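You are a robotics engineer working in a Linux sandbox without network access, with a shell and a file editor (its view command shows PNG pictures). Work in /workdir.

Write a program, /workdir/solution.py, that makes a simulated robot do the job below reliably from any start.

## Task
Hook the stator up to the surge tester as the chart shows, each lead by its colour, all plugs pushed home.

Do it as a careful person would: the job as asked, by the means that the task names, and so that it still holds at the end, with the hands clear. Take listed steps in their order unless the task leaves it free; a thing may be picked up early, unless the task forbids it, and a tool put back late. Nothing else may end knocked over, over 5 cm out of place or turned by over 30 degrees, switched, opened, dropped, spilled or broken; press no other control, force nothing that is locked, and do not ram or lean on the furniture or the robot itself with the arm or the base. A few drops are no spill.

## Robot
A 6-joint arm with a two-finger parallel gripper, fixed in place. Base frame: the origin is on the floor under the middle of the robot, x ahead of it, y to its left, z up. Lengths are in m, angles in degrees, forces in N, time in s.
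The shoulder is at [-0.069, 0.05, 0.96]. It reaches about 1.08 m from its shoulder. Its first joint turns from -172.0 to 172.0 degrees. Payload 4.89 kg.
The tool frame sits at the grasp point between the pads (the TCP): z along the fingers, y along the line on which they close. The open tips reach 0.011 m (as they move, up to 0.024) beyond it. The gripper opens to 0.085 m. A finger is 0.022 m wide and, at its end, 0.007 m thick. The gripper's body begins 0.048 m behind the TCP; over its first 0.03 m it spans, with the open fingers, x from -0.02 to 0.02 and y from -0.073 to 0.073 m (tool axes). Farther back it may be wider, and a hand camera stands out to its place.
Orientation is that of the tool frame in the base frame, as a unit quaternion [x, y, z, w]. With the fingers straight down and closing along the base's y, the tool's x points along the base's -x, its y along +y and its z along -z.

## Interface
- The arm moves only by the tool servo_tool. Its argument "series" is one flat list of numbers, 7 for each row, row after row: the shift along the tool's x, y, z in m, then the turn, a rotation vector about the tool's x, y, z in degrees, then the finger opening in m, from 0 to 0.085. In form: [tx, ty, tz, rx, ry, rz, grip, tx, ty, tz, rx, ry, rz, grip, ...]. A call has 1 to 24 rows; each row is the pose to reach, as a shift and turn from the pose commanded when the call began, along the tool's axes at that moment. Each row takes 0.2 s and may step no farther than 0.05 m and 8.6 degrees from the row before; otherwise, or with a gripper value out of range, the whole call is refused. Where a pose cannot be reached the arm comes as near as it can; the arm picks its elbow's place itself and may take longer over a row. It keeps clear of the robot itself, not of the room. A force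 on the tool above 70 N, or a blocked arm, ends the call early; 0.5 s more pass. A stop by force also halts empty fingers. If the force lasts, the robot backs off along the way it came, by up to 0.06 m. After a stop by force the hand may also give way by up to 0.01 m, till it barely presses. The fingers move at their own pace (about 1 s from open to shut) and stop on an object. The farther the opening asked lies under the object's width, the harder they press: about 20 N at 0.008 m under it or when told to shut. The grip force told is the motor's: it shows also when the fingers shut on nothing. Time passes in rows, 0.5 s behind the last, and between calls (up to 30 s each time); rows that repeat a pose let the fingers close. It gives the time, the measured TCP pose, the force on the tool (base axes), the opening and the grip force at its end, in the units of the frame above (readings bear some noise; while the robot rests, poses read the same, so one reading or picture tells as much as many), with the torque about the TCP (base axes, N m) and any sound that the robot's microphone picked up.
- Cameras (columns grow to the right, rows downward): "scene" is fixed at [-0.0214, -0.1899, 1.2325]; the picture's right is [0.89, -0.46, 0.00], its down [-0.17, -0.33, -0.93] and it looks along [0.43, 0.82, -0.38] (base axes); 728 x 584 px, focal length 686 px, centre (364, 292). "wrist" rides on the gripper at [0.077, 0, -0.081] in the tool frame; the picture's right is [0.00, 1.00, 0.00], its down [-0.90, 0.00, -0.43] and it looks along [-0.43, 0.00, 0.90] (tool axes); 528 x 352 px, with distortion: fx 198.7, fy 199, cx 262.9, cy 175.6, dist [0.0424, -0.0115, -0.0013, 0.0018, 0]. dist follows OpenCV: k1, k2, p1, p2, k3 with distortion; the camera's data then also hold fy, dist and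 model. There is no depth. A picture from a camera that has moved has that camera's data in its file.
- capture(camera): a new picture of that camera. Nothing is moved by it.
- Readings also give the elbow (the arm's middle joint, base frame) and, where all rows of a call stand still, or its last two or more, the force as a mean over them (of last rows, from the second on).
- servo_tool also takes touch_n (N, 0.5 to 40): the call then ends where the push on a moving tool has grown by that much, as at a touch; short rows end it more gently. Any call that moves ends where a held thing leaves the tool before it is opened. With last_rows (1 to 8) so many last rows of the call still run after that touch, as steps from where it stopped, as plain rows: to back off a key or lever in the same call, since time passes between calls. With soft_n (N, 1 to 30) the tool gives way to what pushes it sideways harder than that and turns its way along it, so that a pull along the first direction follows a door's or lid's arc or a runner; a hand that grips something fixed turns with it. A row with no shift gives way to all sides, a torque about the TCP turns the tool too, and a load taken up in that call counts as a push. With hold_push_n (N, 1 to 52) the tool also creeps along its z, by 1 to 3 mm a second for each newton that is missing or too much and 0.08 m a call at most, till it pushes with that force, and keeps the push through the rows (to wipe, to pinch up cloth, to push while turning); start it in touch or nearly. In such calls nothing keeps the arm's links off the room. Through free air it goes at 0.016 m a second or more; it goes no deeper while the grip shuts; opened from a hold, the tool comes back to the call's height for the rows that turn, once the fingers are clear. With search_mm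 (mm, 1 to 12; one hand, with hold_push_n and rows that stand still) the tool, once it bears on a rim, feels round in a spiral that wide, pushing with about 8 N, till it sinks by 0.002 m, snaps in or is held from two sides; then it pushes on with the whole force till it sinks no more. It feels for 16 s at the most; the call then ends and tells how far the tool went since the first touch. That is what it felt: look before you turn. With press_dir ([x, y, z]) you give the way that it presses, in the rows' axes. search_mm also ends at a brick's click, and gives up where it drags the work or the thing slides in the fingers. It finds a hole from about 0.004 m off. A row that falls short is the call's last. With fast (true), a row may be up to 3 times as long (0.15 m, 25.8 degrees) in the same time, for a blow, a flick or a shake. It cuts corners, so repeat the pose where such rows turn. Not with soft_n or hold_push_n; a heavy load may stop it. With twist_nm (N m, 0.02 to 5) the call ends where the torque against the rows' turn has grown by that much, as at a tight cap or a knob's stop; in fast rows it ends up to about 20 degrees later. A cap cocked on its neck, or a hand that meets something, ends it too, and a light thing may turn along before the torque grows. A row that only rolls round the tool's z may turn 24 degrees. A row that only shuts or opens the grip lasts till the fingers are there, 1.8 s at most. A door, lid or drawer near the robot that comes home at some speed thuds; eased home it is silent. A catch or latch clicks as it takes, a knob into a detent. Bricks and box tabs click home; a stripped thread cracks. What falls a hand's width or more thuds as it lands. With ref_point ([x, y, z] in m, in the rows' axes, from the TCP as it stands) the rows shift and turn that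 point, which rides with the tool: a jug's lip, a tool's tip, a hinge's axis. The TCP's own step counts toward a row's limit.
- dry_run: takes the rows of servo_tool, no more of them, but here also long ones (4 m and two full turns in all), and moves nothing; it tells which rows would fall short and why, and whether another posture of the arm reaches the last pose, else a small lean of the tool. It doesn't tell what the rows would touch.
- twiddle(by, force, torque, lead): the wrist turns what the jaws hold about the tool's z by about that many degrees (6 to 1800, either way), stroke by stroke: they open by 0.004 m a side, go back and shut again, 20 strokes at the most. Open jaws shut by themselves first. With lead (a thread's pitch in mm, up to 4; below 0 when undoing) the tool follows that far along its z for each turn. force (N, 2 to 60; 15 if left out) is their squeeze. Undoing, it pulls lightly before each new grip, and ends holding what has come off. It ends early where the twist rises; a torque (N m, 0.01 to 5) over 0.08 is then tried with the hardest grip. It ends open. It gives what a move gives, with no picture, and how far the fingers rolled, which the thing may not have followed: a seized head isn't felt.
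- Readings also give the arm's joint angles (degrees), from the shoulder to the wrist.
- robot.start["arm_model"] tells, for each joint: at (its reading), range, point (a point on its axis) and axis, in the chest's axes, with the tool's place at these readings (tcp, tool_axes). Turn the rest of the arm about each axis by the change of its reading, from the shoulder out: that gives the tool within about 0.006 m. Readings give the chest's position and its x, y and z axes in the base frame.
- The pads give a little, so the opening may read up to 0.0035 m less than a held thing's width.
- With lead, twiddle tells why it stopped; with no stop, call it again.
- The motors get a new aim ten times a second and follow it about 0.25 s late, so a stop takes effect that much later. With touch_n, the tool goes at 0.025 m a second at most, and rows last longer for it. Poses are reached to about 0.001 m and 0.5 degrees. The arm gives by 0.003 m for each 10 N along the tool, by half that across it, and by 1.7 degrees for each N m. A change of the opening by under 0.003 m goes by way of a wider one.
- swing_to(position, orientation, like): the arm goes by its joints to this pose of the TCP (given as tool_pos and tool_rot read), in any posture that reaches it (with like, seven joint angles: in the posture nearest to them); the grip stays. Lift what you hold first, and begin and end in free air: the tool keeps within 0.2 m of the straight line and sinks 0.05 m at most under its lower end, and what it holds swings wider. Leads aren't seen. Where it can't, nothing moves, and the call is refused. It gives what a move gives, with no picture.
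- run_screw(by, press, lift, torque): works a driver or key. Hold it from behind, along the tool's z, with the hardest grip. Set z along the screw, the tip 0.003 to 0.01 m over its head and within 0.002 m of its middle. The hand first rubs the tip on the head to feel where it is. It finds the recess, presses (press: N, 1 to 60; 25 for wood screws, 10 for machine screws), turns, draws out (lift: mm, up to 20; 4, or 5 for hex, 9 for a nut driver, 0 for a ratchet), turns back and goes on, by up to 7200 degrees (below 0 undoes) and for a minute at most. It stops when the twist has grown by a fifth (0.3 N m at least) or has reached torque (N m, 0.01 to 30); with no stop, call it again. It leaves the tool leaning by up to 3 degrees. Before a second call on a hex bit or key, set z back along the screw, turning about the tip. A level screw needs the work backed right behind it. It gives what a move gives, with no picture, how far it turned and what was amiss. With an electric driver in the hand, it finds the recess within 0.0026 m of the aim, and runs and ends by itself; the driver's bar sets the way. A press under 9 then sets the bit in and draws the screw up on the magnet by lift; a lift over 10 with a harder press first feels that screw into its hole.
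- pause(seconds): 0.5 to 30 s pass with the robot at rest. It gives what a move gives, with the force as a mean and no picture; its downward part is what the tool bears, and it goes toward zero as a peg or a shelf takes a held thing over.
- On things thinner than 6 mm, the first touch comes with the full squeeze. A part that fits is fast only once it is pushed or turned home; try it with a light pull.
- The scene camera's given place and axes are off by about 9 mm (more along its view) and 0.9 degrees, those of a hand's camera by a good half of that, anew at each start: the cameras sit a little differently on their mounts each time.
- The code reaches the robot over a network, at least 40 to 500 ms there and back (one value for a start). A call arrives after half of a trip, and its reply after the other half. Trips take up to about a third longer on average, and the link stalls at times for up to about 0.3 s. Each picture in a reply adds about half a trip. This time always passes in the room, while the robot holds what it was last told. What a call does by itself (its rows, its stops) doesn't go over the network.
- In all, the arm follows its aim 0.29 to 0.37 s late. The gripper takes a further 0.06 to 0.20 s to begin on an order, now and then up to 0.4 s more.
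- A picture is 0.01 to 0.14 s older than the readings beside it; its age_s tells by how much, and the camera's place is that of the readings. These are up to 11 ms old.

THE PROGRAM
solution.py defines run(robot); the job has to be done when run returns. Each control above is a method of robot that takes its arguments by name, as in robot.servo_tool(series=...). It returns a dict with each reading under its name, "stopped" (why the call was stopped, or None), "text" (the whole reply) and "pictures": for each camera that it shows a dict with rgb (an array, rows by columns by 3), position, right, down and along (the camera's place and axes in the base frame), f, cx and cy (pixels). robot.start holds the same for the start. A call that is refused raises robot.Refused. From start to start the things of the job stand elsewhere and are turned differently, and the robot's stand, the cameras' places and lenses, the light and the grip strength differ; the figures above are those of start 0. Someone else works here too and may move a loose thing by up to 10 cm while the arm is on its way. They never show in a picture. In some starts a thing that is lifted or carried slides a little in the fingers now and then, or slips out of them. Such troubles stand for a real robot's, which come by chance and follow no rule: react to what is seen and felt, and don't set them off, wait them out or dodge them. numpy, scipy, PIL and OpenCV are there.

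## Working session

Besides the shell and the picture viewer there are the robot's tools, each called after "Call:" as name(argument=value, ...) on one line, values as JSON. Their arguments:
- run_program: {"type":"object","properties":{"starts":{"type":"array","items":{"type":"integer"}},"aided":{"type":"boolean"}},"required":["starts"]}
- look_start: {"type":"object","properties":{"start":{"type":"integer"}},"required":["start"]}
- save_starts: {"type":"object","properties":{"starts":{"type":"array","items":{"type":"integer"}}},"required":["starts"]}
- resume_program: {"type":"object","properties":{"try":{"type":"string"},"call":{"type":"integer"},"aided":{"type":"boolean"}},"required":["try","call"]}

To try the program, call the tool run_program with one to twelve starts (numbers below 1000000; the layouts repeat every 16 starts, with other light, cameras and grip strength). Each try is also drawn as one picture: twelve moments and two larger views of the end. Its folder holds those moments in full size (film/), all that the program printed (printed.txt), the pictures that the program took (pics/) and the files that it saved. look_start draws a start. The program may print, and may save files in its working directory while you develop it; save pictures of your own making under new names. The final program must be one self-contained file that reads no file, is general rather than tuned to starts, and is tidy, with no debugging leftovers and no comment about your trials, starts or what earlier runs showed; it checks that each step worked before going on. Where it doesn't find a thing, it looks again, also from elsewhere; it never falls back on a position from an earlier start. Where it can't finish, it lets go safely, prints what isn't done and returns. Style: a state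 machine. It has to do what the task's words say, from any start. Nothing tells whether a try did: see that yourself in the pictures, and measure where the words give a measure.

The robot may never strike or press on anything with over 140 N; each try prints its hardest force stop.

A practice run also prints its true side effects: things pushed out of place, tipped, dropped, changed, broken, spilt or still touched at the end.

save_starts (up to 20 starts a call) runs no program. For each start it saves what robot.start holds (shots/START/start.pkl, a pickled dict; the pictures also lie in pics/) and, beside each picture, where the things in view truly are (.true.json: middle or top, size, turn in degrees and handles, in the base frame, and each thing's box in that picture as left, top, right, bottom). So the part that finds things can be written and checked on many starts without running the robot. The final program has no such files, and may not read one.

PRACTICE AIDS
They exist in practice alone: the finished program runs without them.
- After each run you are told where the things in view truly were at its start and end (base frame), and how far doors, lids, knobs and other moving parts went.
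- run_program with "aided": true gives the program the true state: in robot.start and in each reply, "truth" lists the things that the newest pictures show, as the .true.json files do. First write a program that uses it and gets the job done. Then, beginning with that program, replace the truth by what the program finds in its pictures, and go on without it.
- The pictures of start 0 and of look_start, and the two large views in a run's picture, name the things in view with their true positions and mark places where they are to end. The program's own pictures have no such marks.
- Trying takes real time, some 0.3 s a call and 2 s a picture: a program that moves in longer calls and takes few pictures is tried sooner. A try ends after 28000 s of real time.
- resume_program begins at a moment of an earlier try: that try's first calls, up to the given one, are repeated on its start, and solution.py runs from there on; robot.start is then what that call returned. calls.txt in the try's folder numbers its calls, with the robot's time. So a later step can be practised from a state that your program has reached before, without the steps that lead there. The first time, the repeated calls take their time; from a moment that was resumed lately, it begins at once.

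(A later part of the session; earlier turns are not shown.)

View /workdir/tmp/w.png

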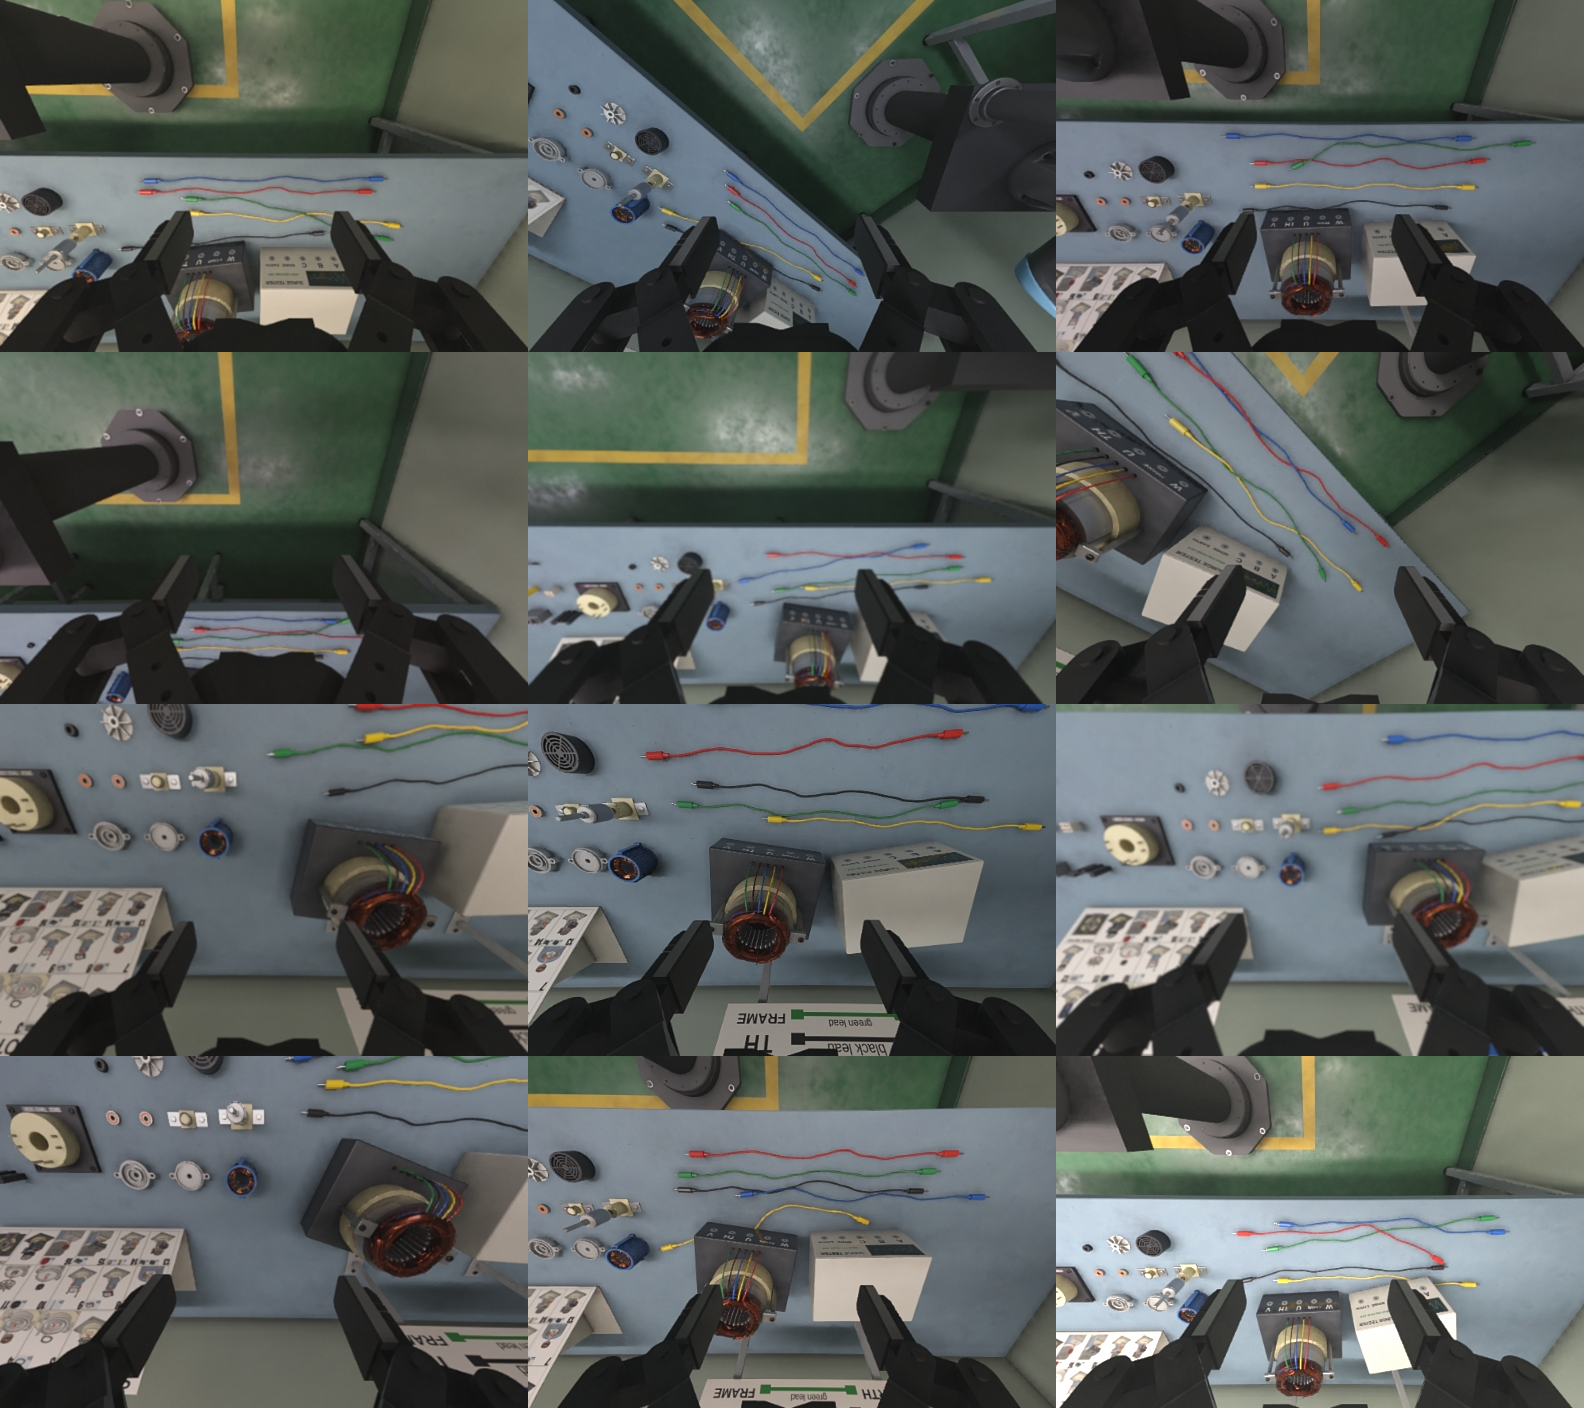

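View /workdir/tmp/z.png

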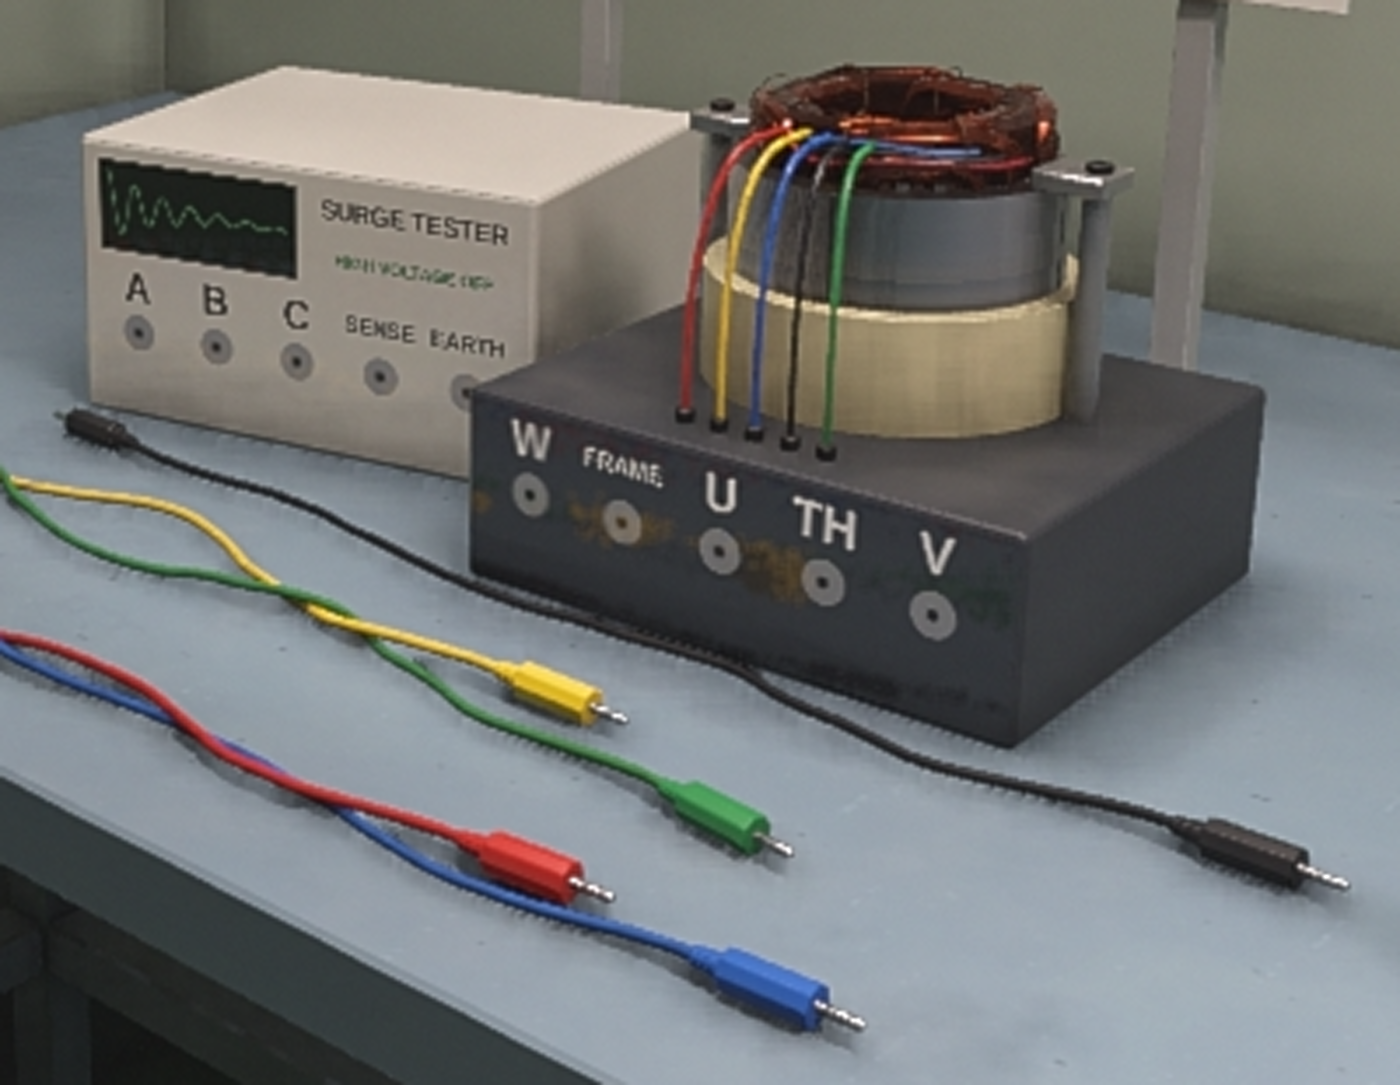

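```bash
cd /workdir; python3 -c "
import pickle,json,numpy as np
for s in range(16):
    for c in ['scene','wrist']:
        t=json.load(open(f'shots/{s}/pics/000_{c}.true.json'))
        for x in t['things']:
            if 'test lead' not in x['name'] and 'test plug' not in x['name']: print(s,c,x)
"
cat > solution.py <<'E'
def run(robot):
    print(robot.start['text'])
    print([m for m in dir(robot) if not m.startswith('_')])
    r=robot.capture(camera='wrist')
    print(r.keys()); print(r['text'])
    r=robot.servo_tool(series=[0,0,0.01,0,0,0,0.03])
    print(r.keys()); print(r['text']); print(r['pictures'].keys())
    print(r.get('truth'))
    r=robot.dry_run(series=[0,0,0.01,0,0,0,0.03, 0,0,0.01,0,0,90,0.03,  0,0,0.01,0,0,170,0.03,0,0,0.01,0,0,250,0.03])
    print(r)
E
```

```text
2 scene {'name': 'stator contact block', 'centre': [0.533, 0.374, 0.833], 'size': [0.22, 0.19, 0.182], 'yaw': -87.0, 'tilt': 1, 'foot_top_z': [0.74, 0.925], 'box': [400, 265, 618, 469]}
2 wrist {'name': 'stator contact block', 'centre': [0.533, 0.374, 0.833], 'size': [0.22, 0.19, 0.182], 'yaw': -87.0, 'tilt': 1, 'foot_top_z': [0.74, 0.925], 'box': [204, 208, 297, 318]}
5 scene {'name': 'surge tester', 'centre': [0.603, -0.694, 0.803], 'size': [0.22, 0.17, 0.125], 'yaw': -122.0, 'tilt': 0, 'foot_top_z': [0.74, 0.865], 'box': [303, 249, 481, 368]}
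5 wrist {'name': 'surge tester', 'centre': [0.603, -0.694, 0.803], 'size': [0.22, 0.17, 0.125], 'yaw': -122.0, 'tilt': 0, 'foot_top_z': [0.74, 0.865], 'box': [85, 172, 232, 301]}
6 scene {'name': 'small rotor', 'centre': [0.46, 0.025, 0.807], 'size': [0.029, 0.029, 0.126], 'yaw': -90.0, 'tilt': 0, 'foot_top_z': [0.744, 0.87], 'box': [493, 180, 509, 218]}
6 wrist {'name': 'small rotor', 'centre': [0.46, 0.025, 0.807], 'size': [0.029, 0.029, 0.126], 'yaw': -90.0, 'tilt': 0, 'foot_top_z': [0.744, 0.87], 'box': [188, 63, 216, 85]}
7 scene {'name': 'stator contact block', 'centre': [0.576, 0.399, 0.831], 'size': [0.22, 0.19, 0.182], 'yaw': -99.0, 'tilt': 0, 'foot_top_z': [0.74, 0.922], 'box': [448, 235, 662, 428]}
7 wrist {'name': 'stator contact block', 'centre': [0.576, 0.399, 0.831], 'size': [0.22, 0.19, 0.182], 'yaw': -99.0, 'tilt': 0, 'foot_top_z': [0.74, 0.922], 'box': [180, 133, 298, 261]}
8 scene {'name': 'small rotor', 'centre': [0.46, 0.075, 0.807], 'size': [0.029, 0.029, 0.126], 'yaw': -90.0, 'tilt': 0, 'foot_top_z': [0.744, 0.87], 'box': [508, 190, 525, 231]}
8 wrist {'name': 'small rotor', 'centre': [0.46, 0.075, 0.807], 'size': [0.029, 0.029, 0.126], 'yaw': -90.0, 'tilt': 0, 'foot_top_z': [0.744, 0.87], 'box': [222, 117, 239, 134]}
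9 scene {'name': 'small rotor', 'centre': [0.46, 0.125, 0.807], 'size': [0.029, 0.029, 0.126], 'yaw': -90.0, 'tilt': 0, 'foot_top_z': [0.744, 0.87], 'box': [463, 159, 478, 199]}
9 wrist {'name': 'small rotor', 'centre': [0.46, 0.125, 0.807], 'size': [0.029, 0.029, 0.126], 'yaw': -90.0, 'tilt': 0, 'foot_top_z': [0.744, 0.87], 'box': [226, 45, 247, 69]}
10 scene {'name': 'stator contact block', 'centre': [0.604, 0.357, 0.833], 'size': [0.22, 0.19, 0.182], 'yaw': -99.0, 'tilt': 1, 'foot_top_z': [0.74, 0.926], 'box': [425, 271, 614, 460]}
10 wrist {'name': 'stator contact block', 'centre': [0.604, 0.357, 0.833], 'size': [0.22, 0.19, 0.182], 'yaw': -99.0, 'tilt': 1, 'foot_top_z': [0.74, 0.926], 'box': [165, 165, 270, 285]}
12 scene {'name': 'stator contact block', 'centre': [0.595, 0.468, 0.831], 'size': [0.22, 0.19, 0.182], 'yaw': -92.0, 'tilt': 0, 'foot_top_z': [0.74, 0.922], 'box': [250, 180, 415, 339]}
12 wrist {'name': 'stator contact block', 'centre': [0.595, 0.468, 0.831], 'size': [0.22, 0.19, 0.182], 'yaw': -92.0, 'tilt': 0, 'foot_top_z': [0.74, 0.922], 'box': [179, 189, 296, 322]}
```

Call:
run_program(starts=[0], aided=true)

```text
start 0: the program ran to its end; ended at 1 s after 3 calls; force stops 0; side effects: none; picture: runs/002_start0/film.png
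truly, at the start (base frame, m): red test lead middle [0.297, 0.558, 0.743]; red test plug middle [0.296, 0.816, 0.746], turned 3.0 degrees; red test plug middle [0.298, 0.3, 0.746], turned 7.0 degrees; yellow test lead middle [0.374, 0.655, 0.743]; yellow test plug middle [0.395, 0.909, 0.746], turned -7.0 degrees; yellow test plug middle [0.358, 0.4, 0.746], turned 170.0 degrees; blue test lead middle [0.266, 0.575, 0.743]; blue test plug middle [0.262, 0.833, 0.746], turned 3.0 degrees; blue test plug middle [0.269, 0.317, 0.746], turned 172.0 degrees; black test lead middle [0.449, 0.467, 0.743]; black test plug middle [0.423, 0.723, 0.746], turned 8.0 degrees; black test plug middle [0.474, 0.21, 0.746], turned 172.0 degrees; green test lead middle [0.366, 0.652, 0.744]; green test plug middle [0.439, 0.898, 0.746], turned 167.0 degrees; green test plug middle [0.318, 0.401, 0.746], turned -3.0 degrees
truly, at the end (base frame, m): red test lead middle [0.297, 0.558, 0.743]; red test plug middle [0.296, 0.816, 0.746], turned 3.0 degrees; red test plug middle [0.298, 0.3, 0.746], turned 7.0 degrees; yellow test lead middle [0.374, 0.655, 0.743]; yellow test plug middle [0.395, 0.909, 0.746], turned -7.0 degrees; yellow test plug middle [0.358, 0.4, 0.746], turned 170.0 degrees; blue test lead middle [0.266, 0.575, 0.743]; blue test plug middle [0.262, 0.833, 0.746], turned 3.0 degrees; blue test plug middle [0.269, 0.317, 0.746], turned 172.0 degrees; black test lead middle [0.449, 0.467, 0.743]; black test plug middle [0.423, 0.723, 0.746], turned 8.0 degrees; black test plug middle [0.474, 0.21, 0.746], turned 172.0 degrees; green test lead middle [0.366, 0.652, 0.744]; green test plug middle [0.439, 0.898, 0.746], turned 167.0 degrees; green test plug middle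 [0.318, 0.401, 0.746], turned -3.0 degrees
 shoulder); short by 0.001 m and 63.0 degrees; another posture of the arm reaches the last pose)', 'truth': [{'name': 'red test lead', 'centre': [0.297, 0.558, 0.743], 'corners': [[0.296, 0.792, 0.746], [0.298, 0.324, 0.746], [0.298, 0.324, 0.746], [0.296, 0.792, 0.746]], 'top_z': 0.746}, {'name': 'red test plug', 'centre': [0.296, 0.816, 0.746], 'size': [0.013, 0.013, 0.052], 'yaw': 3.0, 'tilt': 90, 'foot_top_z': [0.74, 0.753]}, {'name': 'red test plug', 'centre': [0.298, 0.3, 0.746], 'size': [0.013, 0.013, 0.052], 'yaw': 7.0, 'tilt': 90, 'foot_top_z': [0.74, 0.753]}, {'name': 'yellow test lead', 'centre': [0.374, 0.655, 0.743], 'corners': [[0.36, 0.424, 0.746], [0.36, 0.424, 0.746], [0.391, 0.885, 0.746], [0.391, 0.885, 0.746]], 'top_z': 0.746}, {'name': 'yellow test plug', 'centre': [0.395, 0.909, 0.746], 'size': [0.013, 0.013, 0.052], 'yaw': -7.0, 'tilt': 90, 'foot_top_z': [0.74, 0.753]}, {'name': 'yellow test plug', 'centre': [0.358, 0.4, 0.746], 'size': [0.013, 0.013, 0.052], 'yaw': 170.0, 'tilt': 90, 'foot_top_z': [0.74, 0.753]}, {'name': 'blue test lead', 'centre': [0.266, 0.575, 0.743], 'corners': [[0.262, 0.809, 0.746], [0.269, 0.341, 0.746], [0.269, 0.341, 0.746], [0.262, 0.809, 0.746]], 'top_z': 0.746}, {'name': 'blue test plug', 'centre': [0.262, 0.833, 0.746], 'size': [0.013, 0.013, 0.052], 'yaw': 3.0, 'tilt': 90, 'foot_top_z': [0.74, 0.753]}, {'name': 'blue test plug', 'centre': [0.269, 0.317, 0.746], 'size': [0.013, 0.013, 0.052], 'yaw': 172.0, 'tilt': 90, 'foot_top_z': [0.74, 0.753]}, {'name': 'black test lead', 'centre': [0.449, 0.467, 0.743], 'corners': [[0.425, 0.699, 0.746], [0.471, 0.234, 0.746], [0.471, 0.234, 0.746], [0.425, 0.699, 0.746]], 'top_z': 0.746}, {'name': 'black test plug', 'centre': [0.423, 0.723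, 0.746], 'size': [0.013, 0.013, 0.052], 'yaw': 8.0, 'tilt': 90, 'foot_top_z': [0.74, 0.753]}, {'name': 'black test plug', 'centre': [0.474, 0.21, 0.746], 'size': [0.013, 0.013, 0.052], 'yaw': 172.0, 'tilt': 90, 'foot_top_z': [0.74, 0.753]}, {'name': 'green test lead', 'centre': [0.366, 0.652, 0.744], 'corners': [[0.319, 0.425, 0.746], [0.319, 0.425, 0.746], [0.434, 0.875, 0.746], [0.434, 0.875, 0.746]], 'top_z': 0.746}, {'name': 'green test plug', 'centre': [0.439, 0.898, 0.746], 'size': [0.013, 0.013, 0.052], 'yaw': 167.0, 'tilt': 90, 'foot_top_z': [0.739, 0.754]}, {'name': 'green test plug', 'centre': [0.318, 0.401, 0.746], 'size': [0.013, 0.013, 0.052], 'yaw': -3.0, 'tilt': 90, 'foot_top_z': [0.739, 0.754]}], 'pictures': {}}
```

```bash
cd /workdir; ls -R runs | head -40; cut -c1-600 runs/002_start0/printed.txt; cat runs/002_start0/calls.txt
```

```text
runs:
002_start0

runs/002_start0:
calls.txt
film
film.png
pics
printed.txt
solution.py

runs/002_start0/film:
00_0s.png
01_0s.png
02_0s.png
03_0s.png
04_0s.png
05_0s.png
06_1s.png
07_1s.png
08_1s.png
09_1s.png
10_1s.png
11_1s.png

runs/002_start0/pics:
000_scene.json
000_scene.png
000_wrist.json
000_wrist.png
001_wrist.json
001_wrist.png
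time_s: 0.0
tool_pos: [0.1372, 0.5678, 1.0689]
tool_rot: [0.0, 1.0, 0.0, 0.0]
force: [-0.1, -0.6, 0.1]
wrist_torque: [0.01, -0.02, -0.02]
grip_width: 0.0853
grip_force: 0.1
joint angles: [68.7, 9.6, 0.0, 90.4, 100.0, 90.0, 68.7]
elbow: [0.0799, 0.0684, 1.38]
chest position: [-0.0001, 0.0001, 0.96]
chest axes: [[1.0, 0.0, 0.0], [0.0, 1.0, 0.0], [0.0, 0.0, 1.0]]
['Refused', 'start']
dict_keys(['stopped', 'text', 'taken', 'truth', 'pictures'])
taken
dict_keys(['stopped', 'text', 'time_s', 'tool_pos', 'tool_rot', 'force', 'wrist_torque', 'grip_width', 'grip_force', 'joint angles', 'elbow', "joints allow a turn about the tool's z of", 'chest position', 'chest axes', 'truth', 'pictures'])
time_s: 1.2
tool_pos: [0.1375, 0.5685, 1.0595]
tool_rot: [0.0, 1.0, -0.001, 0.0]
force: [-0.3, 0.3, 0.1]
wrist_torque: [0.02, -0.01, 0.01]
grip_width: 0.0344
grip_force: 1.7
joint angles: [68.7, 10.0, 0.0, 91.3, 101.2, 90.0, 68.7]
elbow: [0.081, 0.0703, 1.3831]
joints allow a turn about the tool's z of: [100.0, -240.0]
chest position: [-0.0001, 0.0001, 0.96]
chest axes: [[1.0, 0.0, 0.0], [0.0, 1.0, 0.0], [0.0, 0.0, 1.0]]
dict_keys([])
[{'name': 'red test lead', 'centre': [0.297, 0.558, 0.743], 'corners': [[0.296, 0.792, 0.746], [0.298, 0.324, 0.746], [0.298, 0.324, 0.746], [0.296, 0.792, 0.746]], 'top_z': 0.746}, {'name': 'red test plug', 'centre': [0.296, 0.816, 0.746], 'size': [0.013, 0.013, 0.052], 'yaw': 3.0, 'tilt': 90, 'foot_top_z': [0.74, 0.753]}, {'name': 'red test plug', 'centre': [0.298, 0.3, 0.746], 'size': [0.013, 0.013, 0.052], 'yaw': 7.0, 'tilt': 90, 'foot_top_z': [0.74, 0.753]}, {'name': 'yellow test lead', 'centre': [0.374, 0.655, 0.743], 'corners': [[0.36, 0.424, 0.746], [0.36, 0.424, 0.746], [0.391, 0.885,
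{'stopped': None, 'text': 'would fall short: row 3, 4 (row 3: joint 6 at its end (1 is at the shoulder); short by 0.001 m and 63.0 degrees; another posture of the arm reaches the last pose)', 'would fall short': 'row 3, 4 (row 3: joint 6 at its end (1 is at the shoulder); short by 0.001 m and 63.0 degrees; another posture of the arm reaches the last pose)', 'truth': [{'name': 'red test lead', 'centre': [0.297, 0.558, 0.743], 'corners': [[0.296, 0.792, 0.746], [0.298, 0.324, 0.746], [0.298, 0.324, 0.746], [0.296, 0.792, 0.746]], 'top_z': 0.746}, {'name': 'red test plug', 'centre': [0.296, 0.816
1 0.1 s capture
2 1.2 s servo_tool
3 1.4 s dry_run
```

View /workdir/runs/002_start0/film.png

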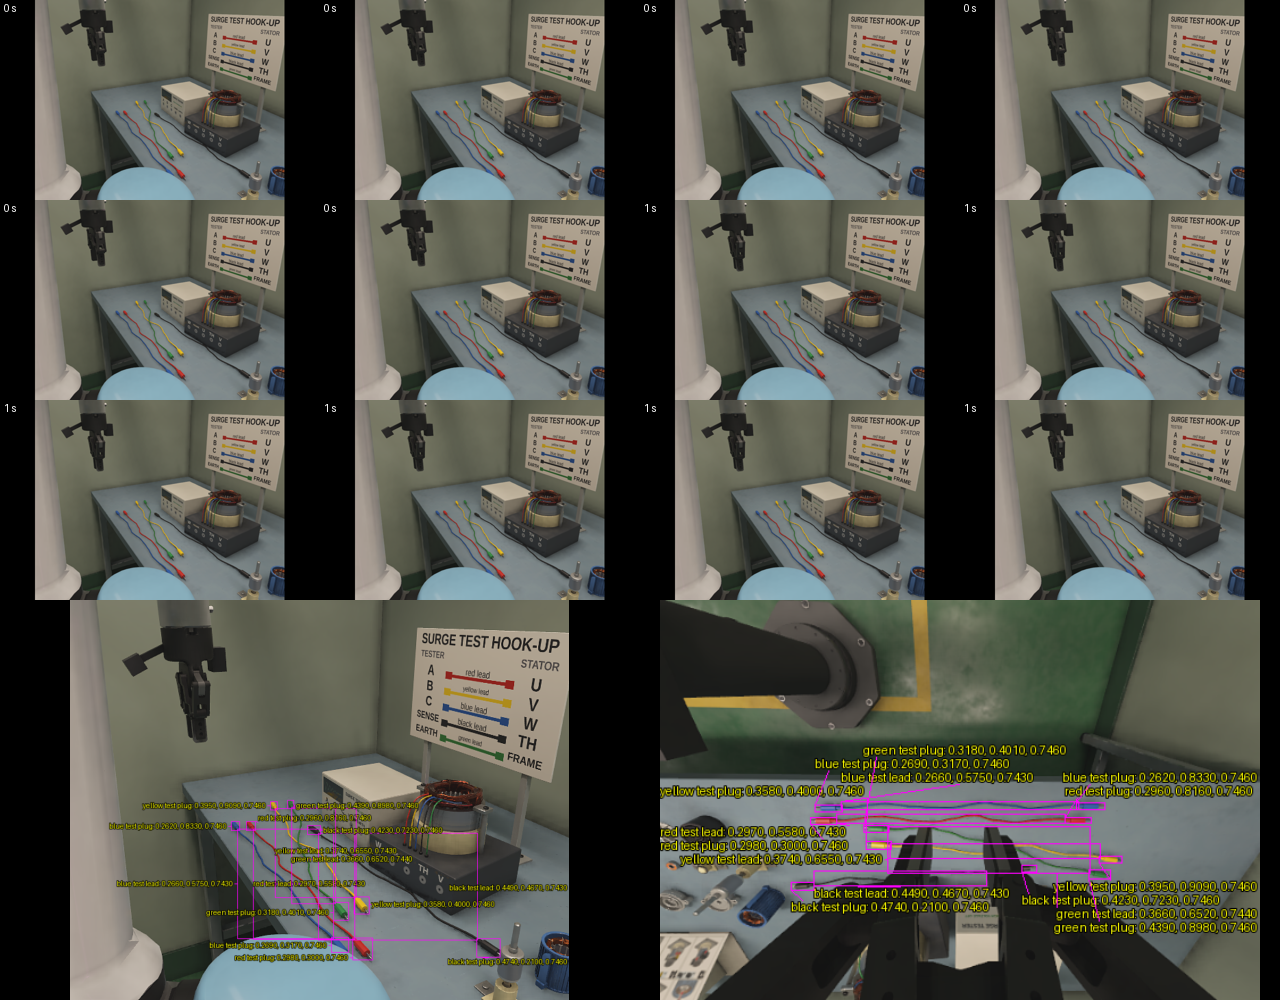

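```bash
cd /workdir; mkdir -p dev; cat > dev/base.py <<'E'
import numpy as np, cv2, pickle, time
from scipy.spatial.transform import Rotation as Rot
UP=np.array([0,0,1.])
def heading(a): return np.array([np.cos(a),np.sin(a),0.])
def hand_axes(yaw,tilt,roll=0.):
    """camera behind; fingers lean forward along yaw by tilt"""
    f=heading(yaw)
    z=np.sin(tilt)*f-np.cos(tilt)*UP
    x=-np.cos(tilt)*f-np.sin(tilt)*UP
    R=np.column_stack([x,np.cross(z,x),z])
    return Rot.from_rotvec(f*roll).as_matrix()@R
class Arm:
    def __init__(s,robot):
        s.r=robot; s.read(robot.start); s.sync(); s.grip=min(0.085,s.width); s.log=[]
    def read(s,d):
        s.d=d; s.p=np.array(d['tool_pos']); s.R=Rot.from_quat(d['tool_rot']).as_matrix(); s.width=d['grip_width']
    def sync(s): s.cp=s.p.copy(); s.cR=s.R.copy()
    def go(s,R=None,p=None,grip=None,step=0.04,turn=8,hold=0,tag='',**o):
        R=s.cR if R is None else R; p=s.cp if p is None else np.array(p,float)
        if grip is not None: s.grip=grip
        R0,p0=s.cR,s.cp
        rv=Rot.from_matrix(R0.T@R).as_rotvec()
        n=max(1,int(np.ceil(max(np.linalg.norm(p-p0)/step,np.degrees(np.linalg.norm(rv))/turn))))
        poses=[(R0@Rot.from_rotvec(rv*k/n).as_matrix(),p0+(p-p0)*k/n) for k in range(1,n+1)]+[(R,p)]*hold
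        while poses:
            part,poses=poses[:20],poses[20:]
            ser=[]
            for Rk,pk in part:
                ser+=list(s.cR.T@(pk-s.cp))+list(Rot.from_matrix(s.cR.T@Rk).as_rotvec(degrees=True))+[s.grip]
            d=s.r.servo_tool(series=[float(v) for v in ser],**o); s.read(d)
            s.cR,s.cp=part[-1]
            if d['stopped'] or 'hold_push_n' in o: s.sync(); break
        extra={k:v for k,v in d.items() if k not in('text','truth','pictures','tool_pos','tool_rot','elbow','chest position','chest axes','time_s',"joints allow a turn about the tool's z of") and v is not None}
        print(tag,'t',d['time_s'],'p',s.p,'err',np.round((s.p-p)*1000,1),np.round(Rot.from_matrix(s.R@R.T).as_rotvec(degrees=True),2),' '.join(f'{k}={v}' for k,v in extra.items()))
        return d
    def shot(s,cam='wrist',tag=''):
        d=s.r.capture(camera=cam)
        s.log.append(dict(cam=cam,tag=tag,pic=d['pictures'][cam],p=s.p,R=s.R,width=s.width,truth=d.get('truth')))
        pickle.dump(s.log,open('log.pkl','wb'))
        return d
E
cat > dev/e1.py <<'E'
def run(robot):
    a=Arm(robot); D=np.radians
    a.go(hand_axes(0,D(0)),[0.35,0.55,1.0],grip=0.085,hold=2); a.shot()
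    for y,yaw,t,x,z in [(0.68,0,25,0.42,0.83),(0.42,0,25,0.40,0.83),(0.55,0,20,0.36,0.86),(0.55,35,20,0.42,0.85),(0.55,-35,20,0.40,0.85),(0.68,0,25,0.46,0.80)]:
        a.go(hand_axes(D(yaw),D(t)),[x,y,z],hold=2); a.shot()
    a.go(p=[0.40,0.68,0.85])
    a.go(hand_axes(D(90),D(0)),[0.30,0.83,0.85],hold=2); a.shot()
    a.go(hand_axes(D(90),D(20)),[0.296,0.80,0.80],grip=0.03,hold=4); a.shot(); a.shot('scene')
    a.go(hand_axes(D(-20),D(0)),[0.30,0.6,0.90]); 
    a.go(hand_axes(D(-25),D(0)),[0.25,0.22,1.0],grip=0.013,hold=4); a.shot(); a.shot('scene')
    a.go(hand_axes(D(65),D(0)),[0.25,0.22,1.0],hold=2); a.shot(); a.shot('scene')
E
cat dev/base.py dev/e1.py > solution.py
```

```text
(no output)
```

Call:
run_program(starts=[0], aided=true)

```text
start 0: the program ran to its end; ended at 39 s after 27 calls; force stops 0; side effects: none; picture: runs/003_start0/film.png
truly, at the start (base frame, m): red test lead middle [0.297, 0.558, 0.743]; red test plug middle [0.296, 0.816, 0.746], turned 3.0 degrees; red test plug middle [0.298, 0.3, 0.746], turned 7.0 degrees; yellow test lead middle [0.374, 0.655, 0.743]; yellow test plug middle [0.395, 0.909, 0.746], turned -7.0 degrees; yellow test plug middle [0.358, 0.4, 0.746], turned 170.0 degrees; blue test lead middle [0.266, 0.575, 0.743]; blue test plug middle [0.262, 0.833, 0.746], turned 3.0 degrees; blue test plug middle [0.269, 0.317, 0.746], turned 172.0 degrees; black test lead middle [0.449, 0.467, 0.743]; black test plug middle [0.423, 0.723, 0.746], turned 8.0 degrees; black test plug middle [0.474, 0.21, 0.746], turned 172.0 degrees; green test lead middle [0.366, 0.652, 0.744]; green test plug middle [0.439, 0.898, 0.746], turned 167.0 degrees; green test plug middle [0.318, 0.401, 0.746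], turned -3.0 degrees
truly, at the end (base frame, m): red test lead middle [0.297, 0.558, 0.743]; red test plug middle [0.296, 0.816, 0.746], turned 3.0 degrees; red test plug middle [0.298, 0.3, 0.746], turned 7.0 degrees; yellow test lead middle [0.374, 0.655, 0.743]; yellow test plug middle [0.395, 0.909, 0.746], turned -7.0 degrees; yellow test plug middle [0.358, 0.4, 0.746], turned 170.0 degrees; blue test lead middle [0.266, 0.575, 0.743]; blue test plug middle [0.262, 0.833, 0.746], turned 3.0 degrees; blue test plug middle [0.269, 0.317, 0.746], turned 172.0 degrees; black test lead middle [0.449, 0.467, 0.743]; black test plug middle [0.423, 0.723, 0.746], turned 8.0 degrees; black test plug middle [0.474, 0.21, 0.746], turned 172.0 degrees; green test lead middle [0.366, 0.652, 0.744]; green test plug middle [0.439, 0.898, 0.746], turned 167.0 degrees; green test plug middle [0.318, 0.401, 0.746], turned -3.0 degrees; small rotor middle [0.41, 0.125, 0.807], turned -90.0 degrees
int angles=[44.3, 22.7, 0.0, 125.8, 167.0, 107.1, 41.3]
 t 10.2 p [0.3609 0.5506 0.8589] err [ 0.9  0.6 -1.1] [-0.11 -0.28 -0.02] force=[0.6, -0.7, 0.2] mean force=[-0.31, 0.67, 0.02] wrist_torque=[-0.01, -0.02, -0.01] grip_width=0.0853 grip_force=0.0 joint angles=[55.4, 27.5, 0.0, 106.3, 145.5, 106.6, 53.7]
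 t 12.6 p [0.42   0.5502 0.8503] err [0.  0.2 0.3] [ 0.17 -0.23 -0.01] force=[-0.3, -0.3, 0.1] mean force=[0.19, 0.18, 0.35] wrist_torque=[0.02, 0.0, -0.03] grip_width=0.0853 grip_force=0.0 joint angles=[46.5, 28.9, 0.0, 108.5, 157.3, 93.9, 10.8]
 t 15.9 p [0.4001 0.5496 0.8506] err [ 0.1 -0.4  0.6] [ 0.17  0.02 -0.08] force=[-1.3, 0.2, -0.3] mean force=[-0.14, -0.04, 0.1] wrist_torque=[-0.01, 0.0, -0.01] grip_width=0.0853 grip_force=0.0 joint angles=[53.6, 33.0, 0.0, 94.7, 128.3, 109.8, 88.6]
 t 18.4 p [0.4594 0.6795 0.7989] err [-0.6 -0.5 -1.1] [ 0.16  0.04 -0.2 ] force=[-0.5, -0.6, -0.5] mean force=[0.19, 0.67, 0.2] wrist_torque=[-0.01, 0.02, 0.0] grip_width=0.0853 grip_force=0.2 joint angles=[56.0, 49.7, 0.0, 78.4, 142.7, 110.5, 53.5]
 t 19.9 p [0.3986 0.6786 0.8483] err [-1.4 -1.4 -1.7] [ 0.16  0.04 -0.2 ] force=[0.2, 0.2, -0.6] wrist_torque=[0.01, -0.01, 0.01] grip_width=0.0853 grip_force=0.0 joint angles=[60.0, 42.8, 0.0, 82.6, 138.6, 111.5, 57.7]
 t 23.5 p [0.2999 0.8291 0.8512] err [-0.1 -0.9  1.2] [0.   0.16 0.  ] force=[0.3, -0.2, 0.5] mean force=[-0.44, 0.32, -0.03] wrist_torque=[-0.01, -0.01, 0.01] grip_width=0.0853 grip_force=0.0 joint angles=[64.9, 60.2, 0.0, 41.3, 101.4, 89.8, -25.1]
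 t 26.0 p [0.295  0.7998 0.7985] err [-1.  -0.2 -1.5] [-0.14  0.    0.  ] force=[0.5, -0.3, 0.0] mean force=[0.02, 0.04, 0.05] wrist_torque=[-0.02, 0.03, -0.01] grip_width=0.0295 grip_force=0.0 joint angles=[61.6, 51.1, 0.0, 74.9, 143.6, 80.7, -27.0]
 t 30.2 p [0.2991 0.5994 0.8999] err [-0.9 -0.6 -0.1] [ 0.02  0.11 -0.15] force=[0.7, -0.6, -0.3] wrist_torque=[-0.04, -0.02, 0.04] grip_width=0.0295 grip_force=0.1 joint angles=[56.2, 26.9, 0.0, 93.3, 120.2, 89.9, 76.3]
 t 33.8 p [0.2478 0.2169 1.001 ] err [-2.2 -3.1  1. ] [-0.02 -0.11 -0.07] force=[0.0, -1.2, 0.4] mean force=[-0.38, -0.96, 0.13] wrist_torque=[-0.02, 0.0, 0.02] grip_width=0.0126 grip_force=0.1 joint angles=[21.3, -33.0, 0.0, 133.8, 100.9, 90.0, 46.3]
 t 38.0 p [0.2502 0.2201 1.    ] err [0.2 0.1 0. ] [ 0.1   0.06 -0.16] force=[0.0, 0.0, 0.6] mean force=[0.23, 0.04, 0.04] wrist_torque=[-0.01, 0.0, 0.01] grip_width=0.0126 grip_force=0.1 joint angles=[21.6, -32.2, 0.0, 133.6, 101.4, 89.9, -43.2]
```

```bash
cd /workdir; ls runs/003_start0 runs/003_start0/pics | tr '\n' ' '; cat > dev/mont.py <<'E'
import sys,cv2,numpy as np,glob
def mont(ims,cols,out,scale=1):
    h=max(i.shape[0] for i in ims);w=max(i.shape[1] for i in ims)
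    rows=(len(ims)+cols-1)//cols
    M=np.zeros((rows*h,cols*w,3),np.uint8)
    for k,i in enumerate(ims): M[k//cols*h:k//cols*h+i.shape[0],k%cols*w:k%cols*w+i.shape[1]]=i
    if scale!=1: M=cv2.resize(M,None,fx=scale,fy=scale,interpolation=cv2.INTER_CUBIC if scale>1 else cv2.INTER_AREA)
    cv2.imwrite(out,M)
if __name__=='__main__':
    cols=int(sys.argv[1]); scale=float(sys.argv[2]); ims=[]
    for f in sys.argv[3:]:
        i=cv2.imread(f); cv2.putText(i,f.split('/')[-1][:-4],(4,14),0,0.45,(0,255,255),1); ims.append(i)
    mont(ims,cols,'tmp/m.png',scale)
E
python3 dev/mont.py 3 1 runs/003_start0/pics/0{01,02,03,04,05,06,07,08,09}_wrist.png
```

```text
runs/003_start0: calls.txt film film.png log.pkl pics printed.txt solution.py  runs/003_start0/pics: 000_scene.json 000_scene.png 000_wrist.json 000_wrist.png 002_wrist.json 002_wrist.png 005_wrist.json 005_wrist.png 007_wrist.json 007_wrist.png 010_wrist.json 010_wrist.png 012_wrist.json 012_wrist.png 015_wrist.json 015_wrist.png 017_wrist.json 017_wrist.png 021_wrist.json 021_wrist.png 023_wrist.json 023_wrist.png 024_scene.json 024_scene.png 028_wrist.json 028_wrist.png 029_scene.json 029_scene.png 031_wrist.json 031_wrist.png 032_scene.json 032_scene.png [ WARN:0@0.008] global loadsave.cpp:275 findDecoder imread_('runs/003_start0/pics/001_wrist.png'): can't open/read file: check file path/integrity
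[ WARN:0@0.016] global loadsave.cpp:275 findDecoder imread_('runs/003_start0/pics/003_wrist.png'): can't open/read file: check file path/integrity
[ WARN:0@0.016] global loadsave.cpp:275 findDecoder imread_('runs/003_start0/pics/004_wrist.png'): can't open/read file: check file path/integrity
[ WARN:0@0.022] global loadsave.cpp:275 findDecoder imread_('runs/003_start0/pics/006_wrist.png'): can't open/read file: check file path/integrity
[ WARN:0@0.028] global loadsave.cpp:275 findDecoder imread_('runs/003_start0/pics/008_wrist.png'): can't open/read file: check file path/integrity
[ WARN:0@0.028] global loadsave.cpp:275 findDecoder imread_('runs/003_start0/pics/009_wrist.png'): can't open/read file: check file path/integrity
Traceback (most recent call last):
  File "/workdir/dev/mont.py", line 13, in <module>
    mont(ims,cols,'tmp/m.png',scale)
    ~~~~^^^^^^^^^^^^^^^^^^^^^^^^^^^^
  File "/workdir/dev/mont.py", line 3, in mont
    h=max(i.shape[0] for i in ims);w=max(i.shape[1] for i in ims)
  File "/workdir/dev/mont.py", line 3, in <genexpr>
    h=max(i.shape[0] for i in ims);w=max(i.shape[1] for i in ims)
          ^^^^^^^
AttributeError: 'NoneType' object has no attribute 'shape'
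```

View /workdir/tmp/m.png

```text
The path /workdir/tmp/m.png does not exist. Please provide a valid path.
```

```bash
cd /workdir; python3 dev/mont.py 3 1 $(ls runs/003_start0/pics/*_wrist.png | sed -n 2,13p)
```

```text
(no output)
```

View /workdir/tmp/m.png

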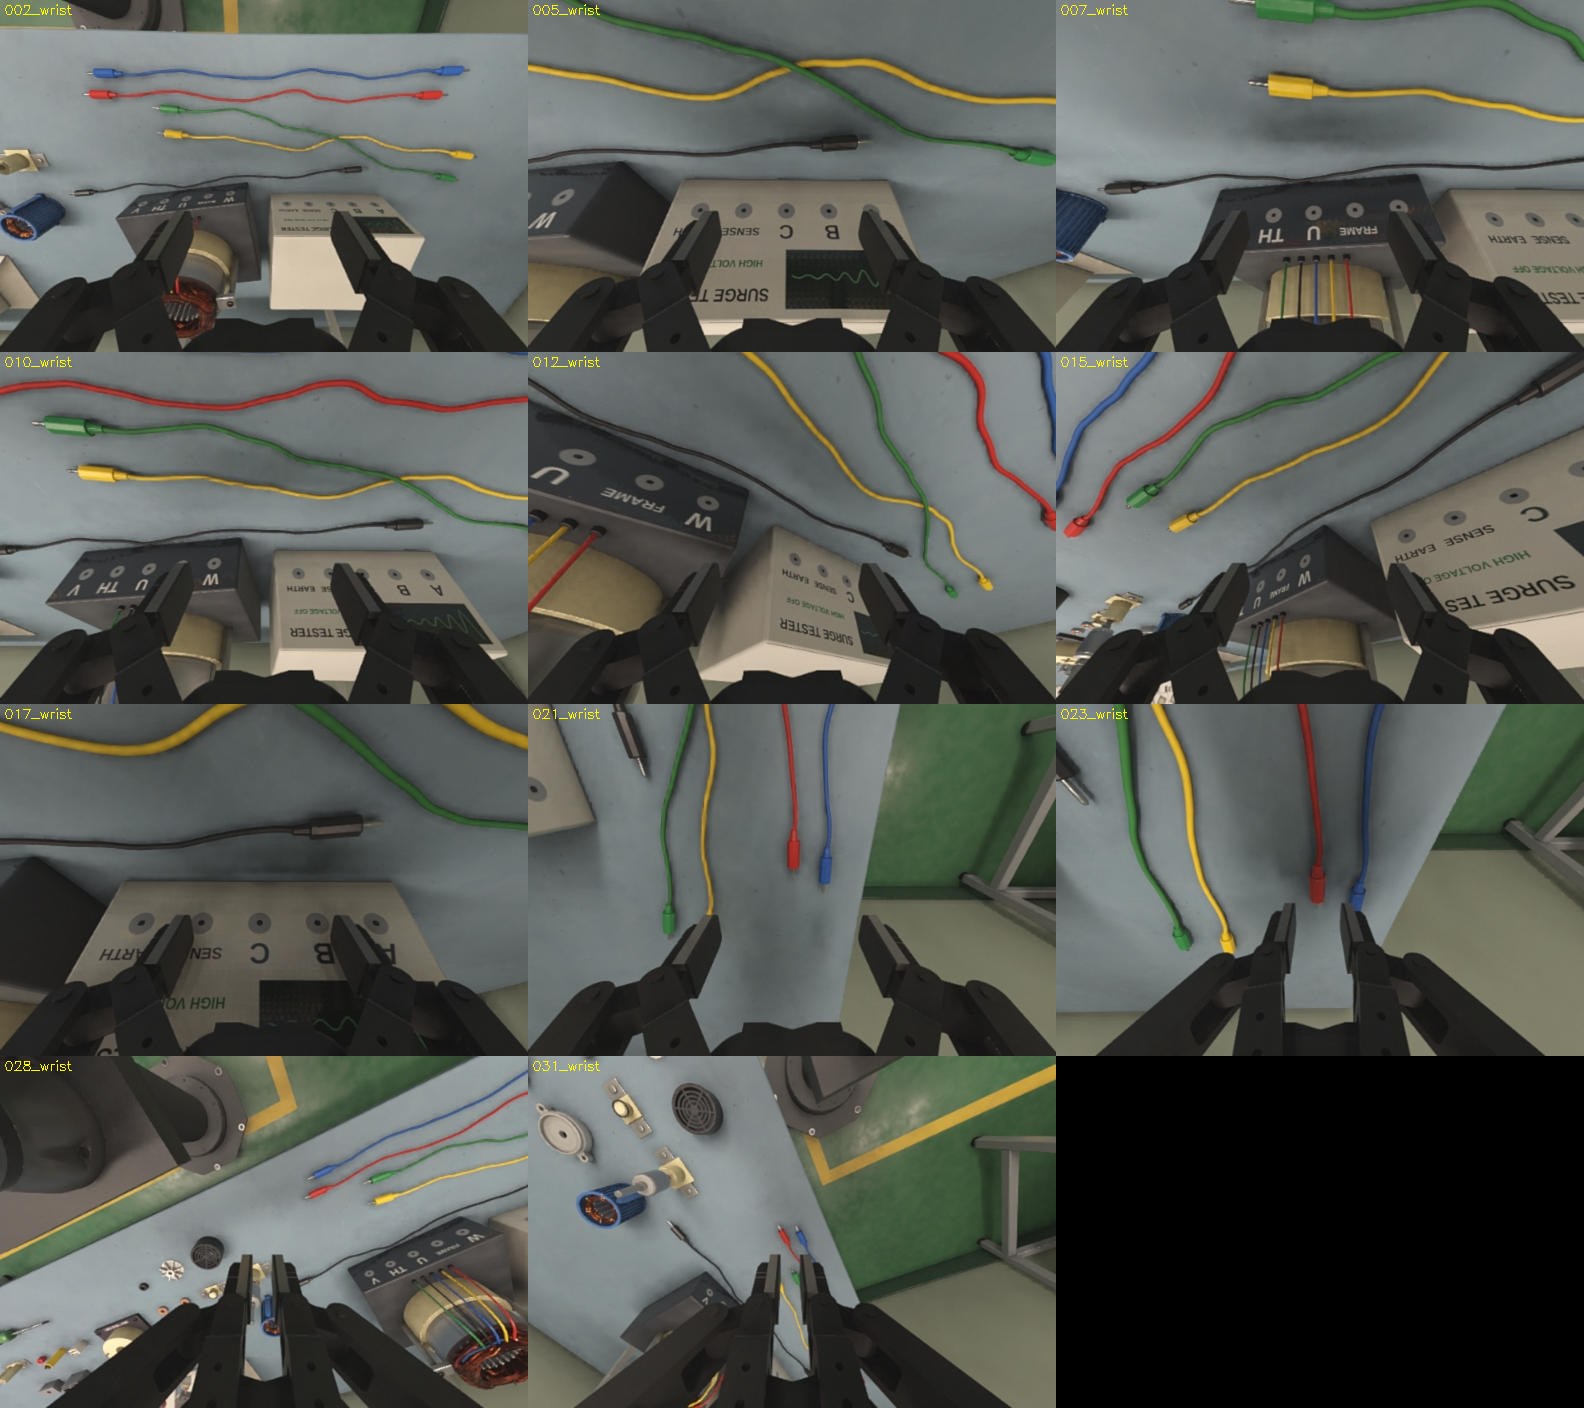

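```bash
cd /workdir; python3 dev/mont.py 3 0.75 runs/003_start0/pics/0{24,29,32}_scene.png; python3 -c "
import cv2,numpy as np,json
ims=[]
for s,(x0,y0,x1,y1) in [(11,(30,0,250,170)),(13,(10,0,230,200)),(1,(100,0,400,150)),(5,(120,0,300,170)),(10,(240,0,440,200)),(12,(380,0,560,210))]:
    im=cv2.imread(f'shots/{s}/pics/000_scene.png')[y0:y1,x0:x1]
    im=(255*(im/255.)**0.55).astype(np.uint8)
    ims.append(cv2.resize(im,None,fx=2,fy=2,interpolation=cv2.INTER_CUBIC))
import sys; sys.path.insert(0,'dev'); from mont import mont
mont(ims,3,'tmp/z.png')
"
```

```text
(no output)
```

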